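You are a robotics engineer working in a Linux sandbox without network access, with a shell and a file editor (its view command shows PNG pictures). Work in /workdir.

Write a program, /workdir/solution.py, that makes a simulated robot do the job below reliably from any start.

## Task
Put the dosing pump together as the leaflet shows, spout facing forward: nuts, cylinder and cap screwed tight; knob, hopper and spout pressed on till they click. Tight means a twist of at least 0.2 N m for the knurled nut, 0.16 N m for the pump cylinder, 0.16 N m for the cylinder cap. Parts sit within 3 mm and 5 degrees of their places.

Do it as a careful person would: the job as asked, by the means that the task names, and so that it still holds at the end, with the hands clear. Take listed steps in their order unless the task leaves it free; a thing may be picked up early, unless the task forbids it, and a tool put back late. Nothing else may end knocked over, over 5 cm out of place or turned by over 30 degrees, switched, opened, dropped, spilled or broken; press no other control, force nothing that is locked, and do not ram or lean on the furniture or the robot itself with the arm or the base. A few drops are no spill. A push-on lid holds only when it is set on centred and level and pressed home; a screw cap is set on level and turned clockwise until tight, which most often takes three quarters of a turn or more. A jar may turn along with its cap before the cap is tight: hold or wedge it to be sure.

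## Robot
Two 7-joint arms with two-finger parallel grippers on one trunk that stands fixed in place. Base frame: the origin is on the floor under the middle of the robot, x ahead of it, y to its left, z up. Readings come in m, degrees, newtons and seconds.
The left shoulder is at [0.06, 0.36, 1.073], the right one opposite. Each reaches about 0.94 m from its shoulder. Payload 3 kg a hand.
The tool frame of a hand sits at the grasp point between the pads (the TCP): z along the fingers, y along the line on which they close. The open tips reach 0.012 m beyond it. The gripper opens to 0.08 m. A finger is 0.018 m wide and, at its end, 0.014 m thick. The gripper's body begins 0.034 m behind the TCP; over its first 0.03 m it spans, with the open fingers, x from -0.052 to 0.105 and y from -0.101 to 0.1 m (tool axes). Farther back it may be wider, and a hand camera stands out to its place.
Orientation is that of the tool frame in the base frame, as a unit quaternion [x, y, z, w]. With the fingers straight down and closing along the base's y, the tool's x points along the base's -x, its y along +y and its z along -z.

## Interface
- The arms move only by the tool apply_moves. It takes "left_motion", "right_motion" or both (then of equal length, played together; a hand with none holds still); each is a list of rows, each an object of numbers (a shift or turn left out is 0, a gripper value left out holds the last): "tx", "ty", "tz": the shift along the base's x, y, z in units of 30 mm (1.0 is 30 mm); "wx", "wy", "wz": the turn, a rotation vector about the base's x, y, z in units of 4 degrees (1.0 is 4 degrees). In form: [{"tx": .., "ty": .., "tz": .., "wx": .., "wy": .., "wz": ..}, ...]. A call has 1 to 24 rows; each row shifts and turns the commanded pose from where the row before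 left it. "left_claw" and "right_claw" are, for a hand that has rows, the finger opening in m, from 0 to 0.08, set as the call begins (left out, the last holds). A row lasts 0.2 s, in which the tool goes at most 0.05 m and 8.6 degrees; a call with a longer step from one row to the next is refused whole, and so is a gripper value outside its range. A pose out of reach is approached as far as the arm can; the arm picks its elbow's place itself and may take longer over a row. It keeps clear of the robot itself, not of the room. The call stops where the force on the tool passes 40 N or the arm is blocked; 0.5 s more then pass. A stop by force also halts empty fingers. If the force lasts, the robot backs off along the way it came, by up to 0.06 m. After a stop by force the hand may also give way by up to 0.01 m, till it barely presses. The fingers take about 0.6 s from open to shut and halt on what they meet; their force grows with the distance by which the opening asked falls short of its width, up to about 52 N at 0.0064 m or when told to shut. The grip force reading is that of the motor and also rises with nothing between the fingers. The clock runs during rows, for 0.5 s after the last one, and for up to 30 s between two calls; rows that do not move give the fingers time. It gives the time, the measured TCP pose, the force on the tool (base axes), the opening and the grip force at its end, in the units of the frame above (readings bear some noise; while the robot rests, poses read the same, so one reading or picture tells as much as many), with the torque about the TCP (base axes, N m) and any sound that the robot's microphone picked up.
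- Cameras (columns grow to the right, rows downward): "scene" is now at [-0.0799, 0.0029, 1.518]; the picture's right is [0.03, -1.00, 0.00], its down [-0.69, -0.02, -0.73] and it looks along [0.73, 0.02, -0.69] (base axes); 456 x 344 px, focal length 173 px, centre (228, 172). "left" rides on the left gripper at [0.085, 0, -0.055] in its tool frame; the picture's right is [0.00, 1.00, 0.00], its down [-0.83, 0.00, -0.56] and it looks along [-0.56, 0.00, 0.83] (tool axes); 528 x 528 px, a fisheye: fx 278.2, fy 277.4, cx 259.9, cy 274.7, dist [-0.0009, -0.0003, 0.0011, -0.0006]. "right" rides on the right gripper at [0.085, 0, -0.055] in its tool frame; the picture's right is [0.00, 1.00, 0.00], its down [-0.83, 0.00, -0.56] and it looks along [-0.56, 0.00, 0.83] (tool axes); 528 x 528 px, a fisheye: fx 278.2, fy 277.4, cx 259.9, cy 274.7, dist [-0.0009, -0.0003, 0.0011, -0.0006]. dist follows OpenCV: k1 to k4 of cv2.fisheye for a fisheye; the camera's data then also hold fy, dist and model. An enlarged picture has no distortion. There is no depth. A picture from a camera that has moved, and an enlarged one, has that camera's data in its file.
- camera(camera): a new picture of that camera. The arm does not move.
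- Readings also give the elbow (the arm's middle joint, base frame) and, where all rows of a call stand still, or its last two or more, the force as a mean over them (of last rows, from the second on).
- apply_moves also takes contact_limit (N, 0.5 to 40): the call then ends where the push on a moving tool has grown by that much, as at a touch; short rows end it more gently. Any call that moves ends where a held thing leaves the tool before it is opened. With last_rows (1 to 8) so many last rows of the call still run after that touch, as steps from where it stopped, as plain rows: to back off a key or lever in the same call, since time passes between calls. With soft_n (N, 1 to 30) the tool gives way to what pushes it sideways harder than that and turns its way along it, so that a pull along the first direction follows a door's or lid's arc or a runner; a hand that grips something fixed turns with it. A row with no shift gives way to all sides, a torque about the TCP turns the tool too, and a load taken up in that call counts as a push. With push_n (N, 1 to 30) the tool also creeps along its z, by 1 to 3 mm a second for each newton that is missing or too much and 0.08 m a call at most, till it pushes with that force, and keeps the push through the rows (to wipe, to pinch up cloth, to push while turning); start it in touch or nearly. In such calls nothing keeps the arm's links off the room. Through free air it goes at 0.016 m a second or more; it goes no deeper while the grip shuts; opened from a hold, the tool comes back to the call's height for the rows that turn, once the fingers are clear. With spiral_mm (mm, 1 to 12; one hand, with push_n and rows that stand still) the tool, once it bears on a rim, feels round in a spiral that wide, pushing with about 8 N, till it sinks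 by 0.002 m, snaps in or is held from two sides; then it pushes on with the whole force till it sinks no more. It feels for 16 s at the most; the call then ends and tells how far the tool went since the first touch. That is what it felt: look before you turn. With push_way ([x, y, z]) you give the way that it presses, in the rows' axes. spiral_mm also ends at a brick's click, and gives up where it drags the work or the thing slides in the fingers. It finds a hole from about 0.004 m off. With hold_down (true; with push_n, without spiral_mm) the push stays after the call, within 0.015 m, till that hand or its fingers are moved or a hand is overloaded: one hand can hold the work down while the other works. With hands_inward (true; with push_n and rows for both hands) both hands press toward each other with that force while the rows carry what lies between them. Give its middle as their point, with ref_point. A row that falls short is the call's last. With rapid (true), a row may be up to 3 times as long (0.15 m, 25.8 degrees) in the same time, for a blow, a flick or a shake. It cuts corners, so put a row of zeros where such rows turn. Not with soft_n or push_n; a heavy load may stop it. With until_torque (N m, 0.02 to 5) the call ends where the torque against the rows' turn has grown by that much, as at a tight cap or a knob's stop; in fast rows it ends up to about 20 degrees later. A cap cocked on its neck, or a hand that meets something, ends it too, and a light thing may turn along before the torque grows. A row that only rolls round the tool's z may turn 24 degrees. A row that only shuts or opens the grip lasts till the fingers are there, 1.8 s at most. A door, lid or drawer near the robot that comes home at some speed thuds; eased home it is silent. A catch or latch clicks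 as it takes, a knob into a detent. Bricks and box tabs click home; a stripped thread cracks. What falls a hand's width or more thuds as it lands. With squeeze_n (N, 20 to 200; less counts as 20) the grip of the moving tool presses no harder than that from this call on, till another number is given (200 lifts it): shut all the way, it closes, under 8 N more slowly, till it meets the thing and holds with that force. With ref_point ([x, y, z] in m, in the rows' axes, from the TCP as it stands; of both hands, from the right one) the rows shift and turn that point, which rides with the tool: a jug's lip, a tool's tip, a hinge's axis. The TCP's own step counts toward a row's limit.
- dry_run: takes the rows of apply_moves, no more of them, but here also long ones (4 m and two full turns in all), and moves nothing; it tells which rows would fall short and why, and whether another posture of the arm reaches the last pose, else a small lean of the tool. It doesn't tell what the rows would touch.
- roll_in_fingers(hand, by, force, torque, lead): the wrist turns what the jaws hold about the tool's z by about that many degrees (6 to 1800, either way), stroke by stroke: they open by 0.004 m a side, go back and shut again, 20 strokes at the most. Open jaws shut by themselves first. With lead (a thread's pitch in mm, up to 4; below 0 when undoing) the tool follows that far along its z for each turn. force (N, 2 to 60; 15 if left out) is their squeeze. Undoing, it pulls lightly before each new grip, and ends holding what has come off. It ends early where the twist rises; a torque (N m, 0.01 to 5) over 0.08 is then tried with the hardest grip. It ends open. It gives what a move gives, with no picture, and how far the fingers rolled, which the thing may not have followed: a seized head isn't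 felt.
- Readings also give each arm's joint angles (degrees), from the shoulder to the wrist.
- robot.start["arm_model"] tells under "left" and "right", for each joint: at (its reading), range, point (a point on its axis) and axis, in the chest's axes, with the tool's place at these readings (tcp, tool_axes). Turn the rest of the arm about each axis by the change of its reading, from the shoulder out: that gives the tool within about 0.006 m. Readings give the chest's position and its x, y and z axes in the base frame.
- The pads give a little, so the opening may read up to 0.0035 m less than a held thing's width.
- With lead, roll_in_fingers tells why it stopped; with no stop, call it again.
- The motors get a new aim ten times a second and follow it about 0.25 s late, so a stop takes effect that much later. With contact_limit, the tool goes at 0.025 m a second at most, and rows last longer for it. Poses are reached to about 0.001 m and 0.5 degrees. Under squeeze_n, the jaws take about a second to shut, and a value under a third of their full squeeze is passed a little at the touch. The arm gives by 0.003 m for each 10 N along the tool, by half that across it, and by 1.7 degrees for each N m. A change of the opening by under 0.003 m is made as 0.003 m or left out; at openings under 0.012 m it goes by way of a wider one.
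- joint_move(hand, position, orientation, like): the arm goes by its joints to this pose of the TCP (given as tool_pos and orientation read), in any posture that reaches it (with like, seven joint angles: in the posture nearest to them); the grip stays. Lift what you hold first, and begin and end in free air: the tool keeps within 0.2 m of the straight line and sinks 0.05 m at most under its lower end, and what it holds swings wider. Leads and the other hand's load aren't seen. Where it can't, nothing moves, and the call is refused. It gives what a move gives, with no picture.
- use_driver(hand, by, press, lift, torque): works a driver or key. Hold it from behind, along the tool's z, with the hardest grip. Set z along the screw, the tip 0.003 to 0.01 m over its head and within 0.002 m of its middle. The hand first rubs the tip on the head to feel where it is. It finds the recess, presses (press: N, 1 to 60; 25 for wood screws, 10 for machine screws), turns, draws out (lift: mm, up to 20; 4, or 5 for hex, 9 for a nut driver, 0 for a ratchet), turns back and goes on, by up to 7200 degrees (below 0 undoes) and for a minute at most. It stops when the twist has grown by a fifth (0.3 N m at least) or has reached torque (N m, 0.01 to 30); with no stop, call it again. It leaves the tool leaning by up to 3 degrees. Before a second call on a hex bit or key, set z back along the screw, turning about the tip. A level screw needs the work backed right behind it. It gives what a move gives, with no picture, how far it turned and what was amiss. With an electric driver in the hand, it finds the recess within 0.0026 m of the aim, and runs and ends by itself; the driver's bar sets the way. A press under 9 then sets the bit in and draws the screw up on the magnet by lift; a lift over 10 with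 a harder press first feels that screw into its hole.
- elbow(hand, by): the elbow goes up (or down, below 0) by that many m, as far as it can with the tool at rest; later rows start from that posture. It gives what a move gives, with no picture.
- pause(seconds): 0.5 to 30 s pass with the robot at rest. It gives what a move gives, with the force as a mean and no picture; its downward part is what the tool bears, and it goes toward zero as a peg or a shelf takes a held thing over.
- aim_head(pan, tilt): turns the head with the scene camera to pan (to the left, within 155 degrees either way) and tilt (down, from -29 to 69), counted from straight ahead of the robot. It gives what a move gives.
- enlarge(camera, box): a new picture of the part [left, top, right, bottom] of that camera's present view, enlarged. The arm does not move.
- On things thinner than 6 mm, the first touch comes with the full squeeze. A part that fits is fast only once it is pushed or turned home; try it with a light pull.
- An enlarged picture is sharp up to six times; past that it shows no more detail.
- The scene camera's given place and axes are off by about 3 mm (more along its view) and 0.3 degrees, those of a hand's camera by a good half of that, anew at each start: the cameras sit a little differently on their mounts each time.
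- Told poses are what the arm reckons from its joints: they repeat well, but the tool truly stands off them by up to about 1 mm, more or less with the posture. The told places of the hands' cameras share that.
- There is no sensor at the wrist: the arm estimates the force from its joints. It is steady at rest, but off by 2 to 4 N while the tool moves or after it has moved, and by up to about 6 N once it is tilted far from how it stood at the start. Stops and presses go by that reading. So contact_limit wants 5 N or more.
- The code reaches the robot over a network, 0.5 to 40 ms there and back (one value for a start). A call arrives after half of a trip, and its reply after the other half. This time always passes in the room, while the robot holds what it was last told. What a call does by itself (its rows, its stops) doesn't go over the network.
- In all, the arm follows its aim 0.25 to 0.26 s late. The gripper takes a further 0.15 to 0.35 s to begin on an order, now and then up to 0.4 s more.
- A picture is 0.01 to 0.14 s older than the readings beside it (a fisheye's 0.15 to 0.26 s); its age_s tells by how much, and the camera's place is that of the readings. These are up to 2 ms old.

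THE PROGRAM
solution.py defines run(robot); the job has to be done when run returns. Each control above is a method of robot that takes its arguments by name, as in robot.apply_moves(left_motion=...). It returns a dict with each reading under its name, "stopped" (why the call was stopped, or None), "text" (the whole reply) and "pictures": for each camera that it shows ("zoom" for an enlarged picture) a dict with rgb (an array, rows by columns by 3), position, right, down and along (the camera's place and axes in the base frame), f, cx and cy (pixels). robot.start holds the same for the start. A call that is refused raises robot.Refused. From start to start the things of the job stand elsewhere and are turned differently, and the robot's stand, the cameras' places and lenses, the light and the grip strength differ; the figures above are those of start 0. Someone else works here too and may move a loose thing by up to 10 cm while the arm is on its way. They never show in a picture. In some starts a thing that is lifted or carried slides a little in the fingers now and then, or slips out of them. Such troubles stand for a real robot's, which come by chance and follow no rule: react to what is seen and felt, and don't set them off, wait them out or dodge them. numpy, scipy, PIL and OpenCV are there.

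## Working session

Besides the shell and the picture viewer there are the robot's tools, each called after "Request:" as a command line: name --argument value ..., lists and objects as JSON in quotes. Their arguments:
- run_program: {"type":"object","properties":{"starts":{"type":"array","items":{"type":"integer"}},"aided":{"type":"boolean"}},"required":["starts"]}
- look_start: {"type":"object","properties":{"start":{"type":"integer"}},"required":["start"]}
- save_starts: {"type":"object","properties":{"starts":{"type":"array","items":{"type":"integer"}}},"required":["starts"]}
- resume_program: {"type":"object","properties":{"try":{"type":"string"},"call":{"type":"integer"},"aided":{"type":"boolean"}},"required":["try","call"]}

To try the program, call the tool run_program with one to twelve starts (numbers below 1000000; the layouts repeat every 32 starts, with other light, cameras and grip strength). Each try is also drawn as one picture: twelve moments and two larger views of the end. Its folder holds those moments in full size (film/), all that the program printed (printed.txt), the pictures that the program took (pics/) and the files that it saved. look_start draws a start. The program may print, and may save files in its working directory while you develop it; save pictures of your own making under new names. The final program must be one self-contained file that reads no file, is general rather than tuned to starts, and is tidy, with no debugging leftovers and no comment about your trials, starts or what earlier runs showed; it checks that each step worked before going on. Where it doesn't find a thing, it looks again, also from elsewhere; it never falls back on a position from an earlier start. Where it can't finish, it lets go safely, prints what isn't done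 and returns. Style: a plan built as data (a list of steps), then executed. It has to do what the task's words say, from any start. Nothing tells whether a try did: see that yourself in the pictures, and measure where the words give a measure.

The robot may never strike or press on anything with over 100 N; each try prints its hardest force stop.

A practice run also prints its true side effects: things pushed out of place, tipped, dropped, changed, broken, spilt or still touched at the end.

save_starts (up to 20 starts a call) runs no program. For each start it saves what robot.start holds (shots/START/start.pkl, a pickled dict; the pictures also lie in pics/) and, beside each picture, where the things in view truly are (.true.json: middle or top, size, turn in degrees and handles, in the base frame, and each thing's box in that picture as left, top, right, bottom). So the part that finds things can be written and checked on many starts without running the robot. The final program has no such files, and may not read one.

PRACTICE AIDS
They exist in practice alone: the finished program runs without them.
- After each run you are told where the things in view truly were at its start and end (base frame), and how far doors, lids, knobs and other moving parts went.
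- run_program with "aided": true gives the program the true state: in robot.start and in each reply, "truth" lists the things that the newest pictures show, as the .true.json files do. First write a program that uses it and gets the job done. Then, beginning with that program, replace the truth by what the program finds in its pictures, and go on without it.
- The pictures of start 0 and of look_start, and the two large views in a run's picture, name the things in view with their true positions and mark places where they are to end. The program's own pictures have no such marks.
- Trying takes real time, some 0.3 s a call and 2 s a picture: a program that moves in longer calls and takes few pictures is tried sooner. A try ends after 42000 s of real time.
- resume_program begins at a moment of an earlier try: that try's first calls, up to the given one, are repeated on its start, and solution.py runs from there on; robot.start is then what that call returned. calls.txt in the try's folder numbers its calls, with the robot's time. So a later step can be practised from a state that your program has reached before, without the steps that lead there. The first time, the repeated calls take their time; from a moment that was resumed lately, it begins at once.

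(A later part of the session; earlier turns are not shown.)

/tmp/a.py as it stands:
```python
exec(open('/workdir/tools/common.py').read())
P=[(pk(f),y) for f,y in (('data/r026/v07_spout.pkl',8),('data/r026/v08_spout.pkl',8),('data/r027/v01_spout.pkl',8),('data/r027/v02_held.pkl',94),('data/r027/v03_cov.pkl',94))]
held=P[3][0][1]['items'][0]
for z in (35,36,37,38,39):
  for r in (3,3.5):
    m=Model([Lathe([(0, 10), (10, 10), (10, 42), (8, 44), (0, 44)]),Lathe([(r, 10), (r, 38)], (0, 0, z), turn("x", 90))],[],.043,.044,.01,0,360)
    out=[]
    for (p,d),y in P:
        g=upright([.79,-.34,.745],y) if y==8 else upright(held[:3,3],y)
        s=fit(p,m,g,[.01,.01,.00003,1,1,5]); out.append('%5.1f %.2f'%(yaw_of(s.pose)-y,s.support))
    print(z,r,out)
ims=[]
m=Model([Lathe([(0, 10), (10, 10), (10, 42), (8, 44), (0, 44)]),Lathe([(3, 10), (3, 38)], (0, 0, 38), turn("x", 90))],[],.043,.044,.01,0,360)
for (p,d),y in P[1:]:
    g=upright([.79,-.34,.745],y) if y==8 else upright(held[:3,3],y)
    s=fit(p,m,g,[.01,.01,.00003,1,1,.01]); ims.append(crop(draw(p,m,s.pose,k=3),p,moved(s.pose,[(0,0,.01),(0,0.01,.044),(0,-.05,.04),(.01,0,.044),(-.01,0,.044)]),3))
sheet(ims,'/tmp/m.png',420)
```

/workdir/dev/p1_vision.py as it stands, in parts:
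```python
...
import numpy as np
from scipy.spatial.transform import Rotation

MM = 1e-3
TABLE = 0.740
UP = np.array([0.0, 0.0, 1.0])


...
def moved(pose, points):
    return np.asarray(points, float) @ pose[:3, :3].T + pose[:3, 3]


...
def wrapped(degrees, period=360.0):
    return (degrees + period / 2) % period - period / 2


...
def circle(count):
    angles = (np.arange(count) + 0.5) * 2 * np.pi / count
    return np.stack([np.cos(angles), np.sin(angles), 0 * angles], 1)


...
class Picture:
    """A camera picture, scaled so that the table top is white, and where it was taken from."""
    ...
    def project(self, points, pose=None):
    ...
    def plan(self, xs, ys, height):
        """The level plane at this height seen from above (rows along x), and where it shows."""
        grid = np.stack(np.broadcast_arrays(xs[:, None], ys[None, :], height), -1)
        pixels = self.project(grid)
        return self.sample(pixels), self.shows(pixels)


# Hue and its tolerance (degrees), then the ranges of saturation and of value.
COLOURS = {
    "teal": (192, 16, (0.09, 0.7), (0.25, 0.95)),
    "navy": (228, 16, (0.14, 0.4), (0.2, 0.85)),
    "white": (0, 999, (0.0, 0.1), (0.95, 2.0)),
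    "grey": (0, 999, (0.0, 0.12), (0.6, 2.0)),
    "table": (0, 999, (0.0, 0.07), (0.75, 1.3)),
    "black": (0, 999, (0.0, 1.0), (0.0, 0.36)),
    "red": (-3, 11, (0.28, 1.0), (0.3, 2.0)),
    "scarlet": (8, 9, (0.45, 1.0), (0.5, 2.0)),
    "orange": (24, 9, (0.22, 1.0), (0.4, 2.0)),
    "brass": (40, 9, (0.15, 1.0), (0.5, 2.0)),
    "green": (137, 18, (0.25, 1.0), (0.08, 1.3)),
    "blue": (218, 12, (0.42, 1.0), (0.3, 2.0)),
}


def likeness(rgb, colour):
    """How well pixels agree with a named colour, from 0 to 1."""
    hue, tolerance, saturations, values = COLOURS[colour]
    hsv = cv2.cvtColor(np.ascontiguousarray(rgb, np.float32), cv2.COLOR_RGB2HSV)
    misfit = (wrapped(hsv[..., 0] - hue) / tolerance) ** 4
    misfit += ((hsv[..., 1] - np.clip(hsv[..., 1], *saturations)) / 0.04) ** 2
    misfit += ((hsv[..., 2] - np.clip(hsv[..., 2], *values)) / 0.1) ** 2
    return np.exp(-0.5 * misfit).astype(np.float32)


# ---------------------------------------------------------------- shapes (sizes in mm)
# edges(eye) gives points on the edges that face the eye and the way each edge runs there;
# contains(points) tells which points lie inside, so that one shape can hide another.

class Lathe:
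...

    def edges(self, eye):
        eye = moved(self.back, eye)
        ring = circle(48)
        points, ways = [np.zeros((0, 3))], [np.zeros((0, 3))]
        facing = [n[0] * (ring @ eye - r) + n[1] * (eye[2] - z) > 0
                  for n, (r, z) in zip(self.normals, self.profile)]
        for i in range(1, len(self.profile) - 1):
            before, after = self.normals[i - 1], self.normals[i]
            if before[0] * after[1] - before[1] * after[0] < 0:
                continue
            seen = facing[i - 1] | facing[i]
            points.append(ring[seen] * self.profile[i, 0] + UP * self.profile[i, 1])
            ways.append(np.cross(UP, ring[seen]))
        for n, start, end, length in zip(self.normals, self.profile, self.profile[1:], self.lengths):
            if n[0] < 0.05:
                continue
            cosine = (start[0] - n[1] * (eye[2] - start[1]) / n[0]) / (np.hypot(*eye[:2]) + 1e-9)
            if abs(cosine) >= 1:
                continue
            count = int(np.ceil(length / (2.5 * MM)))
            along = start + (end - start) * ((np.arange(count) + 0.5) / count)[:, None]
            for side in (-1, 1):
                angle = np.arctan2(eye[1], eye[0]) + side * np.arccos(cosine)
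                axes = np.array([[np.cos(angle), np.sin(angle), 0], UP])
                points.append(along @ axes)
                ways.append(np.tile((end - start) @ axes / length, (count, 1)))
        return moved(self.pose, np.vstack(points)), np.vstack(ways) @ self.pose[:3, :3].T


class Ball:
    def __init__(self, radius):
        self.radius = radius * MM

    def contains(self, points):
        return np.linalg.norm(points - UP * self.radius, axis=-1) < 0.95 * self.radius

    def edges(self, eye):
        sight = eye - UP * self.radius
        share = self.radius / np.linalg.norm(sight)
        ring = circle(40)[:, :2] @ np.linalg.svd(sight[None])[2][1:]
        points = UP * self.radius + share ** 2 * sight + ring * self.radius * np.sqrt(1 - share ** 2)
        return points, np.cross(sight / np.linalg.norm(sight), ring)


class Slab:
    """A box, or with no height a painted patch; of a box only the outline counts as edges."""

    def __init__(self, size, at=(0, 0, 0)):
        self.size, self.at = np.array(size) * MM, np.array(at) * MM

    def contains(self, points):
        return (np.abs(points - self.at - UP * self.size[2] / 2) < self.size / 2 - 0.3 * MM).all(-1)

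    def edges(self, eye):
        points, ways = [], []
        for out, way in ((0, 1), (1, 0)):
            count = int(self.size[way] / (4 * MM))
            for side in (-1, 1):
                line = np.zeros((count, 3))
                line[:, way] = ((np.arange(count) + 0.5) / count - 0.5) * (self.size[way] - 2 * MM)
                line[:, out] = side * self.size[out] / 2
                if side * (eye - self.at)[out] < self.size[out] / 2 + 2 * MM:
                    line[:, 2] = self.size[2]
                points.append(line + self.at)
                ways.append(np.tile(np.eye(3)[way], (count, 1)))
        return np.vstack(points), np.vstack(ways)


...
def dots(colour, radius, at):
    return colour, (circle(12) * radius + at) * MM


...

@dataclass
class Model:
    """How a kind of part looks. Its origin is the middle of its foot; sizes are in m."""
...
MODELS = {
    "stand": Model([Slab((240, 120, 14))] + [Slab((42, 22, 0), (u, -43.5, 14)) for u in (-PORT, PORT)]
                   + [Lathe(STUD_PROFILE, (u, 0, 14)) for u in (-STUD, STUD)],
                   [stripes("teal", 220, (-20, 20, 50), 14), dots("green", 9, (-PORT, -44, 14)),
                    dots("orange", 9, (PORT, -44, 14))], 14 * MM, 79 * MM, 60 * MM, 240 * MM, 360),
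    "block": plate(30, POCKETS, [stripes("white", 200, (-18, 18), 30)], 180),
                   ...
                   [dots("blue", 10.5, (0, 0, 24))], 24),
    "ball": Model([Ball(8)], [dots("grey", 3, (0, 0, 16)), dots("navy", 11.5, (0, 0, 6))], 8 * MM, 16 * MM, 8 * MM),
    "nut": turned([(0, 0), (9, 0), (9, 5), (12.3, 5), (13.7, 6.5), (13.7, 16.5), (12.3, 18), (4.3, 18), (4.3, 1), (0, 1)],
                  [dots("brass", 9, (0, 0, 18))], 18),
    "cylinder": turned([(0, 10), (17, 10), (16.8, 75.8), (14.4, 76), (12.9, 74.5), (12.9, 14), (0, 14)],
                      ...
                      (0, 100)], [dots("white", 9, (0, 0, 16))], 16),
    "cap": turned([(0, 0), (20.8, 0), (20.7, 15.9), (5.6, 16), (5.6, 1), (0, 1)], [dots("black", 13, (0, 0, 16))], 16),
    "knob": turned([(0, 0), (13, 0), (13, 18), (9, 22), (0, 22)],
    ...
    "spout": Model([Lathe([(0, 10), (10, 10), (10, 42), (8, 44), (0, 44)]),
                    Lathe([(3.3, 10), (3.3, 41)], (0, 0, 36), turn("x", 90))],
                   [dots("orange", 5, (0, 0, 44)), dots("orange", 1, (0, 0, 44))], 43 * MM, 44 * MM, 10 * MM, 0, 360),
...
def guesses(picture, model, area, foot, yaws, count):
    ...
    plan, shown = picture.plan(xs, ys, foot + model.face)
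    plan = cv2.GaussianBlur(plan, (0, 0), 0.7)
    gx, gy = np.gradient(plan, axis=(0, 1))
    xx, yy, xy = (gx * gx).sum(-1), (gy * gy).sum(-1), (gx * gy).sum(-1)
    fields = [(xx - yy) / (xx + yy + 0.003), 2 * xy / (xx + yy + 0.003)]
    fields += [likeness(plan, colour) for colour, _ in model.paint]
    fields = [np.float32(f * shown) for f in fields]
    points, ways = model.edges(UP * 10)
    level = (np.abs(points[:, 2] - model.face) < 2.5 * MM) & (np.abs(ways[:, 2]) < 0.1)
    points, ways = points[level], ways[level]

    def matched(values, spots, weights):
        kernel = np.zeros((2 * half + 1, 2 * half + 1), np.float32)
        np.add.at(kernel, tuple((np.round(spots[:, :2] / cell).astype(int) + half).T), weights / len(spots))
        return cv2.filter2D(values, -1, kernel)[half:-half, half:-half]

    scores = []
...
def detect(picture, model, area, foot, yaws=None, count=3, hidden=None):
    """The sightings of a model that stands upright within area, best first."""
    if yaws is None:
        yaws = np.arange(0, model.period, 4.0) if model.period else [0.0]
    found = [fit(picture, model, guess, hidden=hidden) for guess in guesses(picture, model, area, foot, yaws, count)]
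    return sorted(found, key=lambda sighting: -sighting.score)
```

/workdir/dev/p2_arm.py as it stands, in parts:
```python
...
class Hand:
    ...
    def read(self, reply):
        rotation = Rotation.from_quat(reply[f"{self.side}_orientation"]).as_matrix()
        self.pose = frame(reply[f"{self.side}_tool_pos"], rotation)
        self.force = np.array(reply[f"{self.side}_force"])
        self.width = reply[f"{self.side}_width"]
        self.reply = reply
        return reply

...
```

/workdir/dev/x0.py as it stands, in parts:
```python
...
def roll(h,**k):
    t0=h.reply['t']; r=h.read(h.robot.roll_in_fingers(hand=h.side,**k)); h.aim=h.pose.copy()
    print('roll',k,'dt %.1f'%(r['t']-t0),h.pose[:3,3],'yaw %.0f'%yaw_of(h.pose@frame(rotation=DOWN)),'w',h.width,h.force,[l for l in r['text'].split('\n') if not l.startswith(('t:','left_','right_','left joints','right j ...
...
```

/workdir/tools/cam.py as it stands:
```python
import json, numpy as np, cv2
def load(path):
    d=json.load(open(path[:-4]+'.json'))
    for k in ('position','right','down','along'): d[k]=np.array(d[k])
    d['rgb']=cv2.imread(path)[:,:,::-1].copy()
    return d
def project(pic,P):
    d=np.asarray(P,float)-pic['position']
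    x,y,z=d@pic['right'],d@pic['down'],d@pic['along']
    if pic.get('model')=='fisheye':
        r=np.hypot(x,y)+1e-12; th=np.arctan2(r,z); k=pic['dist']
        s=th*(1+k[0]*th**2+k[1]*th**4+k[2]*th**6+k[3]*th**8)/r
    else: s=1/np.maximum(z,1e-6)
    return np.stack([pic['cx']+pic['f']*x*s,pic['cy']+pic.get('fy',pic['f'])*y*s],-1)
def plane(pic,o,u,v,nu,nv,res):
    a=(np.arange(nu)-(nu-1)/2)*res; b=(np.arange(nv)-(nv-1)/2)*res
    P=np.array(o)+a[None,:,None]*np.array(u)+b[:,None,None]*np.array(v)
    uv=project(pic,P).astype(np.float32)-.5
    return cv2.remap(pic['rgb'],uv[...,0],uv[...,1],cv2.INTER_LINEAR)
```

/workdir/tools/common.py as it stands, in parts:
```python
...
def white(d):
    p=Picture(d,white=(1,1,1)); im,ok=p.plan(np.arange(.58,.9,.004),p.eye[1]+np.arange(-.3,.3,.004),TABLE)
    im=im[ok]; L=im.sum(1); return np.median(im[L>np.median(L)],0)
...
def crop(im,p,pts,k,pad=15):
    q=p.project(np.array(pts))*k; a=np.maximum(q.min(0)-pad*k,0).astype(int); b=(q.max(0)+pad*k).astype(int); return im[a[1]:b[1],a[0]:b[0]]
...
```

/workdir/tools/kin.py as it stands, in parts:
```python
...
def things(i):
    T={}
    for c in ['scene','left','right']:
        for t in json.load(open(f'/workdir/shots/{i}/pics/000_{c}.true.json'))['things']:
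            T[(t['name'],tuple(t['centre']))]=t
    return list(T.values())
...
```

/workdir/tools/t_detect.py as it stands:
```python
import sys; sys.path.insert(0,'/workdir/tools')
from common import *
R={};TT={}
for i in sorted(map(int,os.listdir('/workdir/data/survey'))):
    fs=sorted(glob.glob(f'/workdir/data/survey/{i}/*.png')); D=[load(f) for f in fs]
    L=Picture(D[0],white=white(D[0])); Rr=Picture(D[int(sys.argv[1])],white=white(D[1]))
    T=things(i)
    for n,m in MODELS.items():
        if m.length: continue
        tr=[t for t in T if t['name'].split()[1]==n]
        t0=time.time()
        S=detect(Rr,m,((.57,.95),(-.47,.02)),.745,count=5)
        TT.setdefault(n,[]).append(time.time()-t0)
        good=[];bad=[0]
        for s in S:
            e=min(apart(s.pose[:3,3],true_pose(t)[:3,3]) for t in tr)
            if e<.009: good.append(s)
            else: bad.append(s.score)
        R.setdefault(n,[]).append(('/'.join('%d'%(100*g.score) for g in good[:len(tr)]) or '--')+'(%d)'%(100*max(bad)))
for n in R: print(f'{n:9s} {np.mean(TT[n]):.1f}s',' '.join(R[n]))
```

View /tmp/m.png

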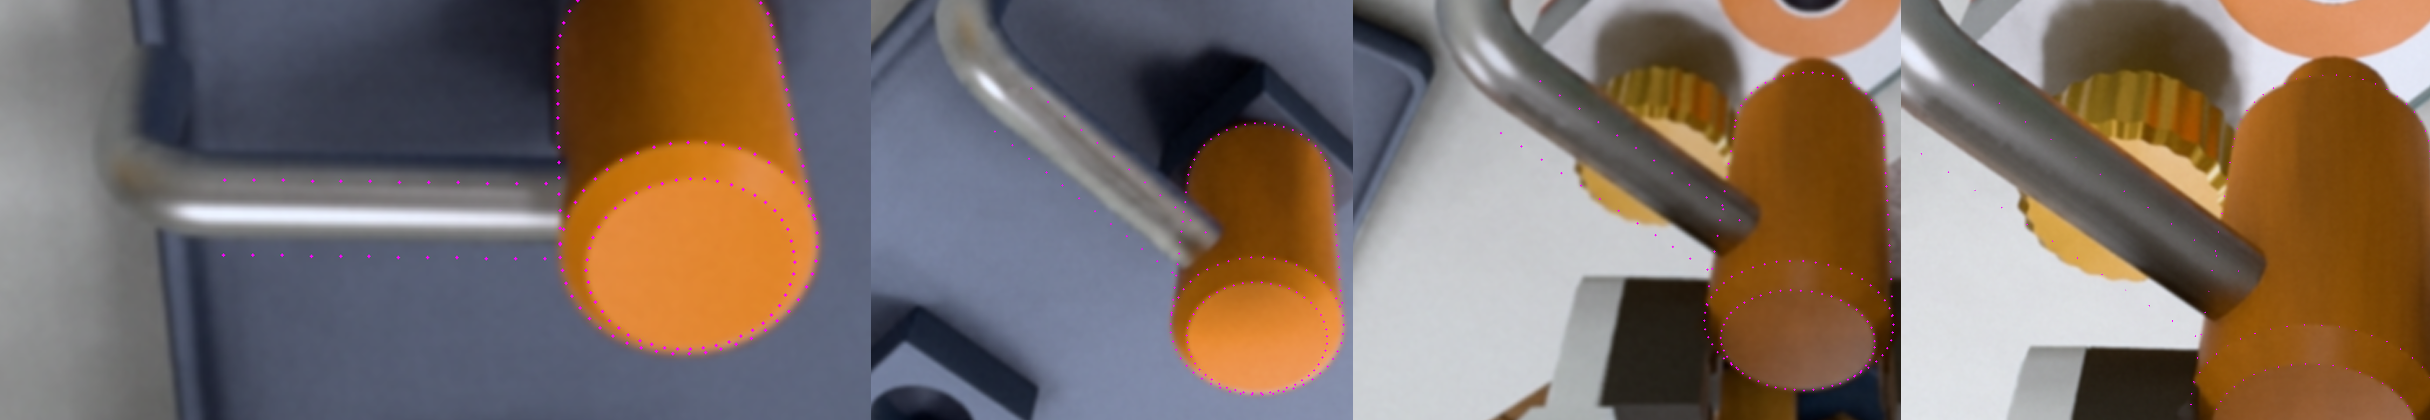

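```bash
cd /workdir && sed -i 's/for z in (35,36,37,38,39):/for z in (33,33.5,34,34.5,35):/; s/for r in (3,3.5):/for r in (3,3.25,3.5):/; s/(3, 10), (3, 38)\], (0, 0, 38)/(3.2, 10), (3.2, 38)], (0, 0, 34)/' /tmp/a.py && python /tmp/a.py
```

```text
33 3 ['  0.1 0.89', '  0.7 0.82', '  2.5 0.76', '  2.9 0.65', '  2.7 0.63']
33 3.25 ['  0.2 0.86', '  0.8 0.78', '  3.0 0.75', '  2.8 0.66', '  3.0 0.64']
33 3.5 [' -0.7 0.83', ' -0.6 0.77', '  3.5 0.74', '  2.9 0.64', '  3.5 0.63']
33.5 3 ['  0.2 0.89', '  0.0 0.84', '  2.1 0.76', '  2.2 0.64', '  1.6 0.63']
33.5 3.25 ['  0.2 0.85', ' -0.3 0.78', '  1.4 0.75', '  2.0 0.67', '  2.3 0.66']
33.5 3.5 [' -0.6 0.83', ' -1.3 0.77', '  0.5 0.76', '  2.0 0.67', '  2.3 0.65']
34 3 ['  0.2 0.89', ' -0.6 0.83', '  1.7 0.76', ' -0.1 0.70', '  0.7 0.64']
34 3.25 ['  0.2 0.85', ' -1.0 0.78', '  0.5 0.76', '  1.1 0.69', '  1.4 0.67']
34 3.5 [' -0.6 0.84', ' -1.9 0.76', '  0.0 0.76', '  1.1 0.70', '  1.2 0.69']
34.5 3 ['  0.2 0.88', ' -1.2 0.83', '  1.3 0.77', ' -0.9 0.70', '  1.3 0.63']
34.5 3.25 ['  0.2 0.85', ' -1.5 0.79', ' -0.1 0.76', '  0.2 0.69', '  0.7 0.68']
34.5 3.5 [' -0.5 0.84', ' -2.5 0.75', ' -0.4 0.77', '  0.2 0.71', '  0.3 0.72']
35 3 ['  0.2 0.89', ' -1.9 0.81', '  0.9 0.77', ' -1.1 0.63', ' -1.0 0.65']
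35 3.25 ['  0.2 0.85', ' -2.1 0.78', ' -0.7 0.77', ' -0.4 0.68', ' -0.0 0.68']
35 3.5 [' -0.5 0.83', ' -2.9 0.75', ' -1.0 0.77', ' -0.6 0.70', ' -0.6 0.72']
```

```bash
cd /workdir && sed -i 's/Lathe(\[(3.3, 10), (3.3, 41)\], (0, 0, 36)/Lathe([(3.1, 10), (3.1, 39)], (0, 0, 34.3)/' dev/p1_vision.py && cat dev/e4.py dev/e5.py | head -50; sed -i 's/S=detect(Rr,m,((.57,.95),(-.47,.02)),.745,count=5)/S=detect(Rr,m,((.57,.95),(-.47,.02)),.745,yaws=[0],count=5)/' tools/t_detect.py; python tools/t_detect.py 1; python tools/t_detect.py 2
cat > /tmp/a.py <<'E'
exec(open('/workdir/tools/common.py').read())
rows=[]
for i in sorted(map(int,os.listdir('/workdir/data/survey')))[:6]:
    fs=sorted(glob.glob(f'/workdir/data/survey/{i}/*.png')); D=[load(f) for f in fs]
    r=[]
    for d in D[:2]:
        p=Picture(d,white=white(d)); im,ok=p.plan(np.arange(1.05,.42,-.004),np.arange(.75,-.6,-.004),TABLE)
        print(i,p.eye,white(d))
        r.append(np.clip(im*175*ok[...,None],0,255).astype(np.uint8))
        r.append(np.uint8(255*np.dstack([likeness(im,'table'),likeness(im,'teal'),likeness(im,'navy')])*ok[...,None]))
    rows.append(np.hstack(r))
cv2.imwrite('/tmp/m.png',np.vstack(rows)[:,:,::-1])
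E
python /tmp/a.py
```

```text
CAM=np.array([.085,0,-.055])
def err(b,h,p,R):
    return (np.round((b.pos(h)-p)*1000,1).tolist(), np.round(np.degrees(Rot.from_matrix(b.rot(h)@R.T).as_rotvec()),2).tolist())
def row(d,w=(0,0,0)): return dict(zip(['tx','ty','tz','wx','wy','wz'],map(float,np.r_[np.array(d)/.03,np.array(w)/4])))
def run(robot):
    b=Bot(robot)
    b.go('right',[.5,-.4,1.0],say=False)
    h='left'
    c=np.array([.734,.382,0])
    for yaw,z,off in [(16,.93,0),(96,.93,0),(16,.93,0),(-74,.93,0),(-164,.93,0),(-74,.87,0),(16,.87,0),(16,.93,.06)]:
        b.go(h,c+[off,0,z],rz(yaw)@DOWN,still=2,say=False)
        b.call('enlarge',camera=h,box=[100,90,420,410])
    b.call('camera',camera=h)
    for p,yaw in [([.70,.15,.95],30),([.78,.25,.95],-40),([.64,.1,.95],-100)]:
        p=np.array(p);R=rz(yaw)@DOWN
        b.go(h,p,R,say=False); print('arrive',err(b,h,p,R))
        b.call('apply_moves',left_motion=[{}]*3); print(' wait',err(b,h,p,R))
        for i in range(4):
            b.go(h,p,R,say=False); print(' corr',err(b,h,p,R))
        for i in range(5):
            p=p-[0,0,.008]
            b.go(h,p,R,step=.004,say=False); print(' down',err(b,h,p,R),b.last['left_force'])
        for i in range(3):
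            p=p-[0,0,.008]
            b.call('apply_moves',left_motion=[row([0,0,-.004])]*2); print(' open',err(b,h,p,R),b.last['left_force'])
    b.say(h,b.call('elbow',hand=h,by=.2))
def run(robot):
    b=Bot(robot)
    l=b.rows('left',[.70,.32,1.04],DOWN,step=.02); r=b.rows('right',[.72,-.2,1.0],DOWN,step=.02)
    n=max(len(l),len(r))+2
    b.call('apply_moves',left_motion=l+[{}]*(n-len(l)),right_motion=r+[{}]*(n-len(r)))
    b.call('camera',camera='left'); b.call('camera',camera='right')
    b.call('enlarge',camera='right',box=[110,70,410,370])
seat      0.1s 76/74(32) 73/70(28) 71/70(22) 72/70(18) 75/74(25) 64/60(17) 68/55(17) 59/54(15) 69/68(10) 65/63(14) 72/68(11)
ball      0.2s 62/41(51) 60/44(43) 46/30(44) 52/31(39) 63/49(43) 55/27(42) 52/47(40) 52/34(42) 48/43(39) 51/44(40) 42/34(34)
nut       0.1s 70/68(27) 68/64(21) 59/57(31) 68/66(22) 61/54(36) 59/58(26) 62/57(27) 46/39(29) 58/49(40) 45/19(39) 51/50(40)
cylinder  0.2s 45(10) 44(35) 38(22) 36(31) 44(15) 37(17) 40(22) 30(9) 39(22) 33(19) 42(16)
piston    0.2s 46(22) 61(36) 63(32) 66(28) 69(20) 63(11) 59(18) 53(10) 67(12) 43(24) 72(26)
cap       0.1s 79(26) 30(19) 78(34) 71(35) 86(38) 25(19) --(24) 54(33) 80(39) 61(26) 78(41)
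knob      0.2s 89(11) 77(11) 82(0) 86(13) 82(0) 75(0) 83(0) 75(0) 77(0) 78(7) 84(0)
hopper    0.2s 36(21) 45(21) 58(24) 60(22) 66(27) 49(18) 53(16) 33(14) 55(24) 50(21) 62(26)
spout     0.2s 75(31) 72(44) 65(40) 71(43) 69(34) 64(36) 67(37) 54(40) 71(34) 12(33) 71(37)
seat      0.1s 73/71(32) 63/60(18) 71/68(25) 70/69(13) 78/72(27) 67/66(12) 73/65(22) 64/63(15) 71/71(22) 69/66(14) 71/71(15)
ball      0.2s 60/53(38) 58/55(49) 47/41(45) 48/31(42) 69/58(45) 38/34(41) 55/54(40) 53/47(38) 52/49(44) 57/44(39) 56/53(46)
nut       0.1s 83/82(24) 72/68(24) 74/61(16) 79/73(22) 72/71(36) 64/56(21) 69/69(24) 37/34(31) 63/50(27) 54/30(28) 58/20(33)
cylinder  0.2s 53(9) 57(33) 56(18) 52(25) 58(30) 40(16) 53(19) 38(9) 48(28) 45(20) 56(28)
piston    0.1s 74(11) 63(33) 64(13) 69(20) 74(20) 63(14) 63(12) 57(11) 70(10) 56(23) 73(28)
cap       0.1s 83(30) 48(36) 81(34) 74(37) 87(35) 39(30) --(27) 57(20) 78(29) 66(36) 81(34)
knob      0.1s 91(12) 80(12) 85(9) 89(11) 86(0) 80(9) 85(11) 76(8) 82(11) 80(1) 83(0)
hopper    0.1s 42(17) 46(16) 64(19) 68(19) 73(23) 54(15) 61(14) 40(13) 64(21) 55(17) 69(29)
spout     0.2s 86(22) 78(37) 78(31) 73(37) 72(35) 73(36) 74(31) 60(32) 75(26) 65(34) 74(31)
1 [0.61 0.32 1.1 ] [163.69 146.55 133.64]
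1 [ 0.64 -0.2   1.06] [171.72 154.99 137.57]
2 [0.61 0.32 1.1 ] [188.92 186.87 181.83]
2 [ 0.63 -0.2   1.06] [177.63 165.83 153.98]
4 [0.61 0.32 1.1 ] [189.09 171.37 160.42]
4 [ 0.63 -0.2   1.05] [170.3  159.06 149.83]
5 [0.61 0.32 1.1 ] [201.13 192.93 184.11]
5 [ 0.63 -0.2   1.06] [189.63 182.47 173.22]
8 [0.62 0.32 1.09] [190.64 187.82 182.63]
8 [ 0.64 -0.2   1.05] [169.24 164.02 155.78]
9 [0.61 0.32 1.09] [170.05 167.83 162.  ]
9 [ 0.63 -0.2   1.05] [190.03 188.56 181.08]
```

View /tmp/m.png

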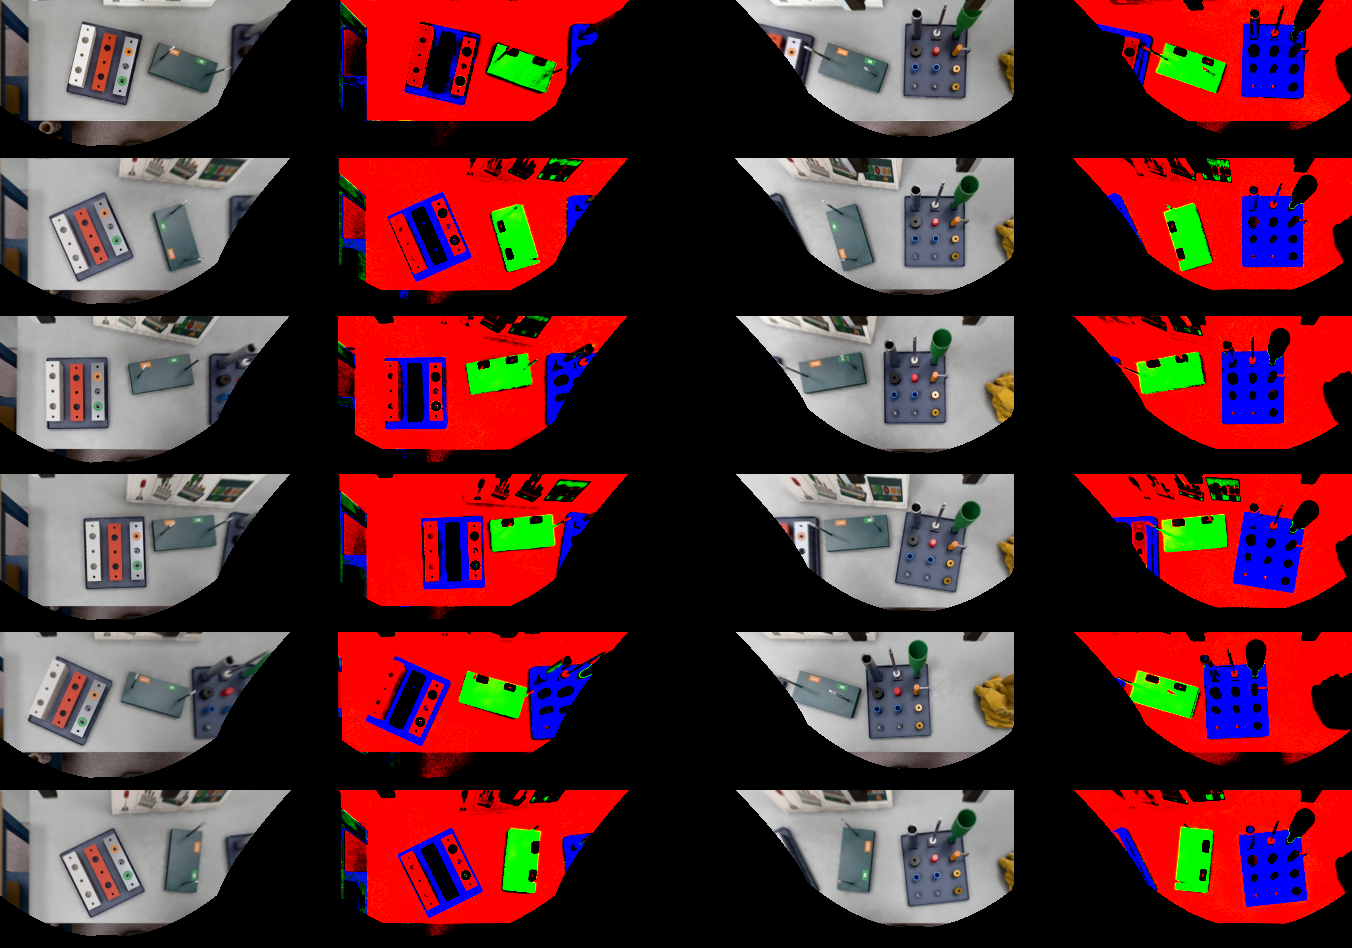

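```bash
cd /workdir && cat > /tmp/a.py <<'E'
exec(open('/workdir/tools/common.py').read())
ims=[]
for i in (2,4,9,13,21,28):
    fs=sorted(glob.glob(f'/workdir/data/survey/{i}/*.png')); D=[load(f) for f in fs]
    p=Picture(D[2],white=white(D[1]))
    im=cv2.resize(np.clip(p.rgb*175,0,255).astype(np.uint8),None,fx=2,fy=2,interpolation=cv2.INTER_CUBIC)
    for s in detect(p,MODELS['ball'],((.57,.95),(-.47,.02)),.745,count=5):
        q=p.project(s.pose[:3,3]+UP*.008)*2; cv2.putText(im,'%d'%(100*s.score),(int(q[0])+18,int(q[1])),0,.6,(255,255,0),2)
    T=[t for t in things(i) if not MODELS[t['name'].split()[1]].length]
    c=crop(im,p,[np.array(t['centre'])+UP*z for t in T for z in (0,.02)],2,22); ims.append(cv2.resize(c,(560,660)))
cv2.imwrite('/tmp/m.png',np.vstack([np.hstack(ims[:3]),np.hstack(ims[3:])])[:,:,::-1])
E
python /tmp/a.py
```

```text
(no output)
```

View /tmp/m.png

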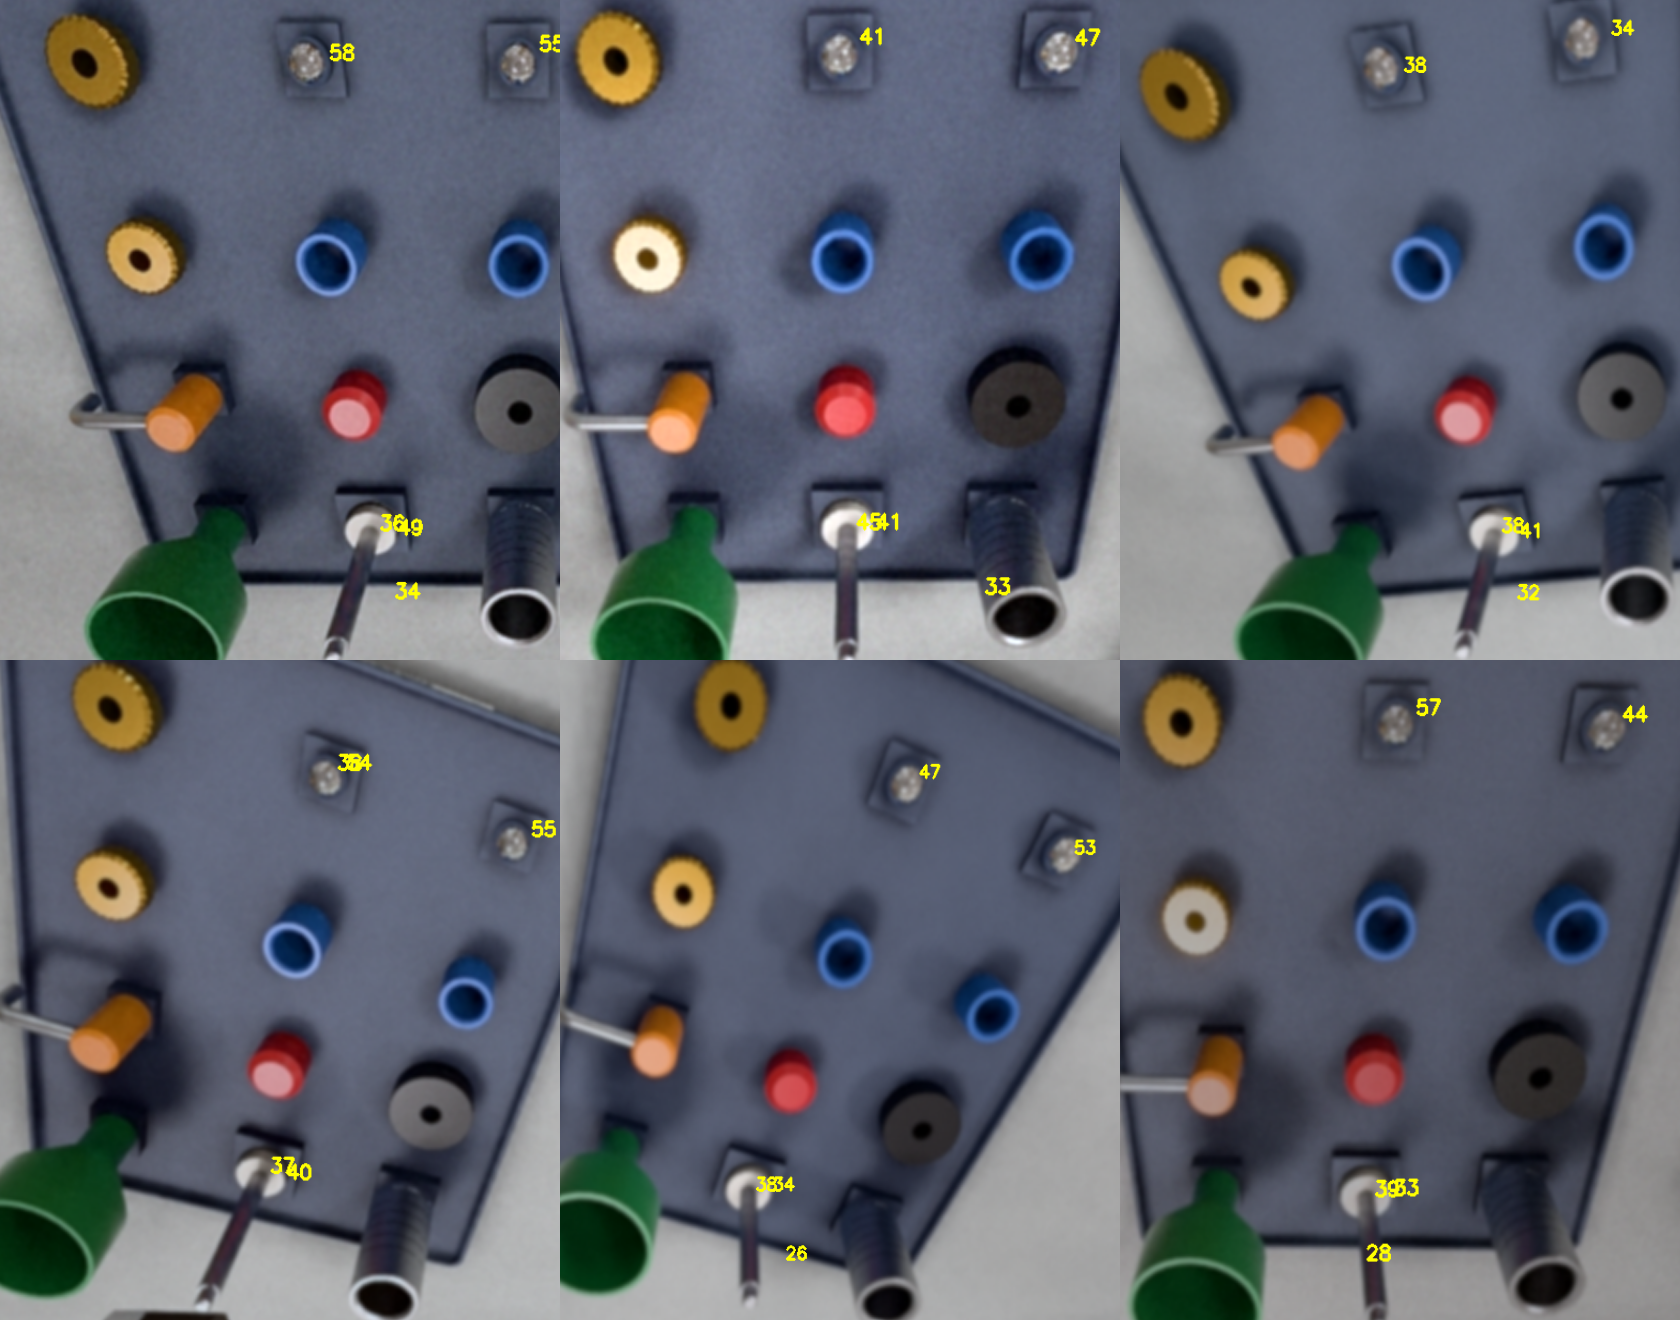

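```bash
cd /workdir && python - <<'E'
s=open('dev/p1_vision.py').read()
s=s.replace("from scipy.spatial.transform import Rotation\n","from scipy.spatial.transform import Rotation, Slerp\n")
s=s.replace("TABLE = 0.740\n","TABLE = 0.740\nTRAY = TABLE + 5 * MM\n")
old=s[s.index("# Hue and its tolerance"):s.index("# ---------------------------------------------------------------- shapes")]
s=s.replace(old,'''# Hue and its tolerance (degrees), then the ranges of saturation and of value.
COLOURS = {
    "teal": (192, 16, (0.09, 0.7), (0.25, 0.95)),
    "navy": (228, 16, (0.14, 0.4), (0.2, 0.85)),
    "white": (0, 999, (0.0, 0.1), (0.95, 2.0)),
    "grey": (0, 999, (0.0, 0.12), (0.6, 2.0)),
    "table": (0, 999, (0.0, 0.07), (0.75, 1.3)),
    "slate": (0, 999, (0.0, 0.1), (0.0, 0.85)),
    "black": (0, 999, (0.0, 1.0), (0.0, 0.36)),
    "red": (-3, 11, (0.28, 1.0), (0.3, 2.0)),
    "scarlet": (8, 9, (0.45, 1.0), (0.5, 2.0)),
    "orange": (24, 9, (0.22, 1.0), (0.4, 2.0)),
    "brass": (40, 9, (0.15, 1.0), (0.5, 2.0)),
    "green": (137, 18, (0.25, 1.0), (0.08, 1.3)),
    "blue": (218, 12, (0.42, 1.0), (0.3, 2.0)),
}


def likeness(rgb, colours):
    """How well pixels agree with a named colour, or with one of several ("brass or white"), from 0 to 1."""
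    hsv = cv2.cvtColor(np.ascontiguousarray(rgb, np.float32), cv2.COLOR_RGB2HSV)
    misfits = []
    for colour in colours.split(" or "):
        hue, tolerance, saturations, values = COLOURS[colour]
        misfits.append((wrapped(hsv[..., 0] - hue) / tolerance) ** 4
                       + ((hsv[..., 1] - np.clip(hsv[..., 1], *saturations)) / 0.04) ** 2
                       + ((hsv[..., 2] - np.clip(hsv[..., 2], *values)) / 0.1) ** 2)
    return np.exp(-0.5 * np.min(misfits, 0)).astype(np.float32)


''')
s=s.replace('[dots("brass", 9, (0, 0, 18))], 18)','[dots("brass or white", 9, (0, 0, 18))], 18)')
s=s.replace('''(0, 1)], [dots("black", 13, (0, 0, 16))], 16)''','''(0, 1)],
                  [dots("black or slate", 13, (0, 0, 16)), dots("black", 2.5, (0, 0, 16))], 16)''')
old=s[s.index("class Ball:"):s.index("class Slab:")]
s=s.replace(old,'''class Ball:
    """A polished ball: its edges are its outline and the line along which it mirrors the horizon."""

    def __init__(self, radius):
        self.radius = radius * MM

    def contains(self, points):
        return np.linalg.norm(points - UP * self.radius, axis=-1) < 0.95 * self.radius

    def edges(self, eye):
        sight = eye - UP * self.radius
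        share, sight = self.radius / np.linalg.norm(sight), sight / np.linalg.norm(sight)
        rim = share * sight + circle(32)[:, :2] @ np.linalg.svd(sight[None])[2][1:] * np.sqrt(1 - share ** 2)
        horizon = sight + circle(32) - 0.1 * UP
        loops = [rim, horizon / np.linalg.norm(horizon, axis=1, keepdims=True)]
        ways = np.vstack([np.roll(loop, 1, 0) - np.roll(loop, -1, 0) for loop in loops])
        return (UP + np.vstack(loops)) * self.radius, ways / np.linalg.norm(ways, axis=1, keepdims=True)


''')
s=s.replace('''    def edges(self, eye):
        found = [shape.edges(eye)''','''    def box(self, pose, margin):
        """The corners of a box round it."""
        x, y = max(self.length / 2, self.breadth) + margin, self.breadth + margin
        return moved(pose, [(a, b, c) for a in (-x, x) for b in (-y, y) for c in (0, self.height)])

    def edges(self, eye):
        found = [shape.edges(eye)''')
s=s.replace("@dataclass\nclass Model:","@dataclass(eq=False)\nclass Model:")
s=s.replace('''dots("navy", 11.5, (0, 0, 6))], 8 * MM, 16 * MM, 8 * MM),''','''dots("navy", 11.5, (0, 0, 6))], 11 * MM, 16 * MM, 8 * MM),''')
s=s.replace("level = (np.abs(points[:, 2] - model.face) < 2.5 * MM)","level = (np.abs(points[:, 2] - model.face) < 3.5 * MM)")
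s=s.replace('''        yaws = np.arange(0, model.period, 4.0) if model.period else [0.0]''','''        yaws = np.arange(0, model.period, 4.0) if model.length else [0.0]''')
open('dev/p1_vision.py','w').write(s)
E
python tools/t_detect.py 2; sed -n '/^def guesses/,$p' dev/p1_vision.py
```

```text
seat      0.1s 73/71(32) 63/60(18) 71/68(25) 70/69(13) 78/72(27) 67/66(12) 73/65(22) 64/63(15) 71/71(22) 69/66(14) 71/71(15)
ball      0.1s 54/50(37) 51/46(35) 45/43(34) 42/42(31) 47/43(35) 45/31(26) 55/40(27) 44/39(28) 42/36(37) 40/36(34) 51/50(36)
nut       0.1s 83/82(58) 72/68(53) 74/61(55) 79/73(58) 72/71(57) 64/56(53) 69/69(55) 37/34(49) 63/50(53) 54/44(52) 60/58(58)
cylinder  0.2s 53(9) 57(33) 56(18) 52(25) 58(30) 40(16) 53(19) 38(9) 48(28) 45(20) 56(28)
piston    0.1s 74(11) 63(33) 64(13) 69(20) 74(20) 63(14) 63(12) 57(11) 70(10) 56(23) 73(28)
cap       0.2s 83(42) 73(36) 81(34) 76(37) 87(35) 61(30) 71(29) 57(30) 78(32) 66(30) 81(30)
knob      0.1s 91(12) 80(12) 85(9) 89(11) 86(0) 80(9) 85(11) 76(8) 82(11) 80(1) 83(0)
hopper    0.1s 42(17) 46(16) 64(19) 68(19) 73(23) 54(15) 61(14) 40(13) 64(21) 55(17) 69(29)
spout     0.1s 86(22) 78(37) 78(31) 73(37) 72(35) 73(36) 74(31) 60(32) 75(26) 65(34) 74(31)
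def guesses(picture, model, area, foot, yaws, count):
    """The likeliest upright poses within area (x and y ranges), by the model's top face in a plan view."""
    cell = 2.5 * MM if model.length else 1.0 * MM
    half = int((max(model.length / 2 + 25 * MM, model.breadth) + 6 * MM) / cell)
    xs, ys = (np.arange(low - half * cell, high + (half + 1) * cell, cell) for low, high in area)
    plan, shown = picture.plan(xs, ys, foot + model.face)
    plan = cv2.GaussianBlur(plan, (0, 0), 0.7)
    gx, gy = np.gradient(plan, axis=(0, 1))
    xx, yy, xy = (gx * gx).sum(-1), (gy * gy).sum(-1), (gx * gy).sum(-1)
    fields = [(xx - yy) / (xx + yy + 0.003), 2 * xy / (xx + yy + 0.003)]
    fields += [likeness(plan, colour) for colour, _ in model.paint]
    fields = [np.float32(f * shown) for f in fields]
    points, ways = model.edges(UP * 10)
    level = (np.abs(points[:, 2] - model.face) < 3.5 * MM) & (np.abs(ways[:, 2]) < 0.1)
    points, ways = points[level], ways[level]

    def matched(values, spots, weights):
        kernel = np.zeros((2 * half + 1, 2 * half + 1), np.float32)
        np.add.at(kernel, tuple((np.round(spots[:, :2] / cell).astype(int) + half).T), weights / len(spots))
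        return cv2.filter2D(values, -1, kernel)[half:-half, half:-half]

    scores = []
    for yaw in yaws:
        rotation = turn("z", yaw)
        double = 2 * (np.arctan2(ways[:, 1], ways[:, 0]) + np.radians(yaw + 90))
        spots = points @ rotation.T
        outline = matched(fields[0], spots, np.cos(double)) + matched(fields[1], spots, np.sin(double))
        colours = [matched(f, marks @ rotation.T, 1.0) for f, (_, marks) in zip(fields[2:], model.paint)]
        scores.append(np.maximum(outline, 0) * (0.05 + np.mean(colours, 0) + np.min(colours, 0)) / 2)
    best, which = np.max(scores, 0), np.argmax(scores, 0)
    found = []
    for _ in range(count):
        i, j = np.unravel_index(np.argmax(best), best.shape)
        if best[i, j] < 0.03:
            break
        found.append(upright((xs[i + half], ys[j + half], foot), yaws[which[i, j]]))
        cv2.circle(best, (int(j), int(i)), int(model.breadth / cell), 0, -1)
    return found


def detect(picture, model, area, foot, yaws=None, count=3, hidden=None):
    """The sightings of a model that stands upright within area, best first."""
    if yaws is None:
        yaws = np.arange(0, model.period, 4.0) if model.length else [0.0]
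    found = [fit(picture, model, guess, hidden=hidden) for guess in guesses(picture, model, area, foot, yaws, count)]
    return sorted(found, key=lambda sighting: -sighting.score)
```

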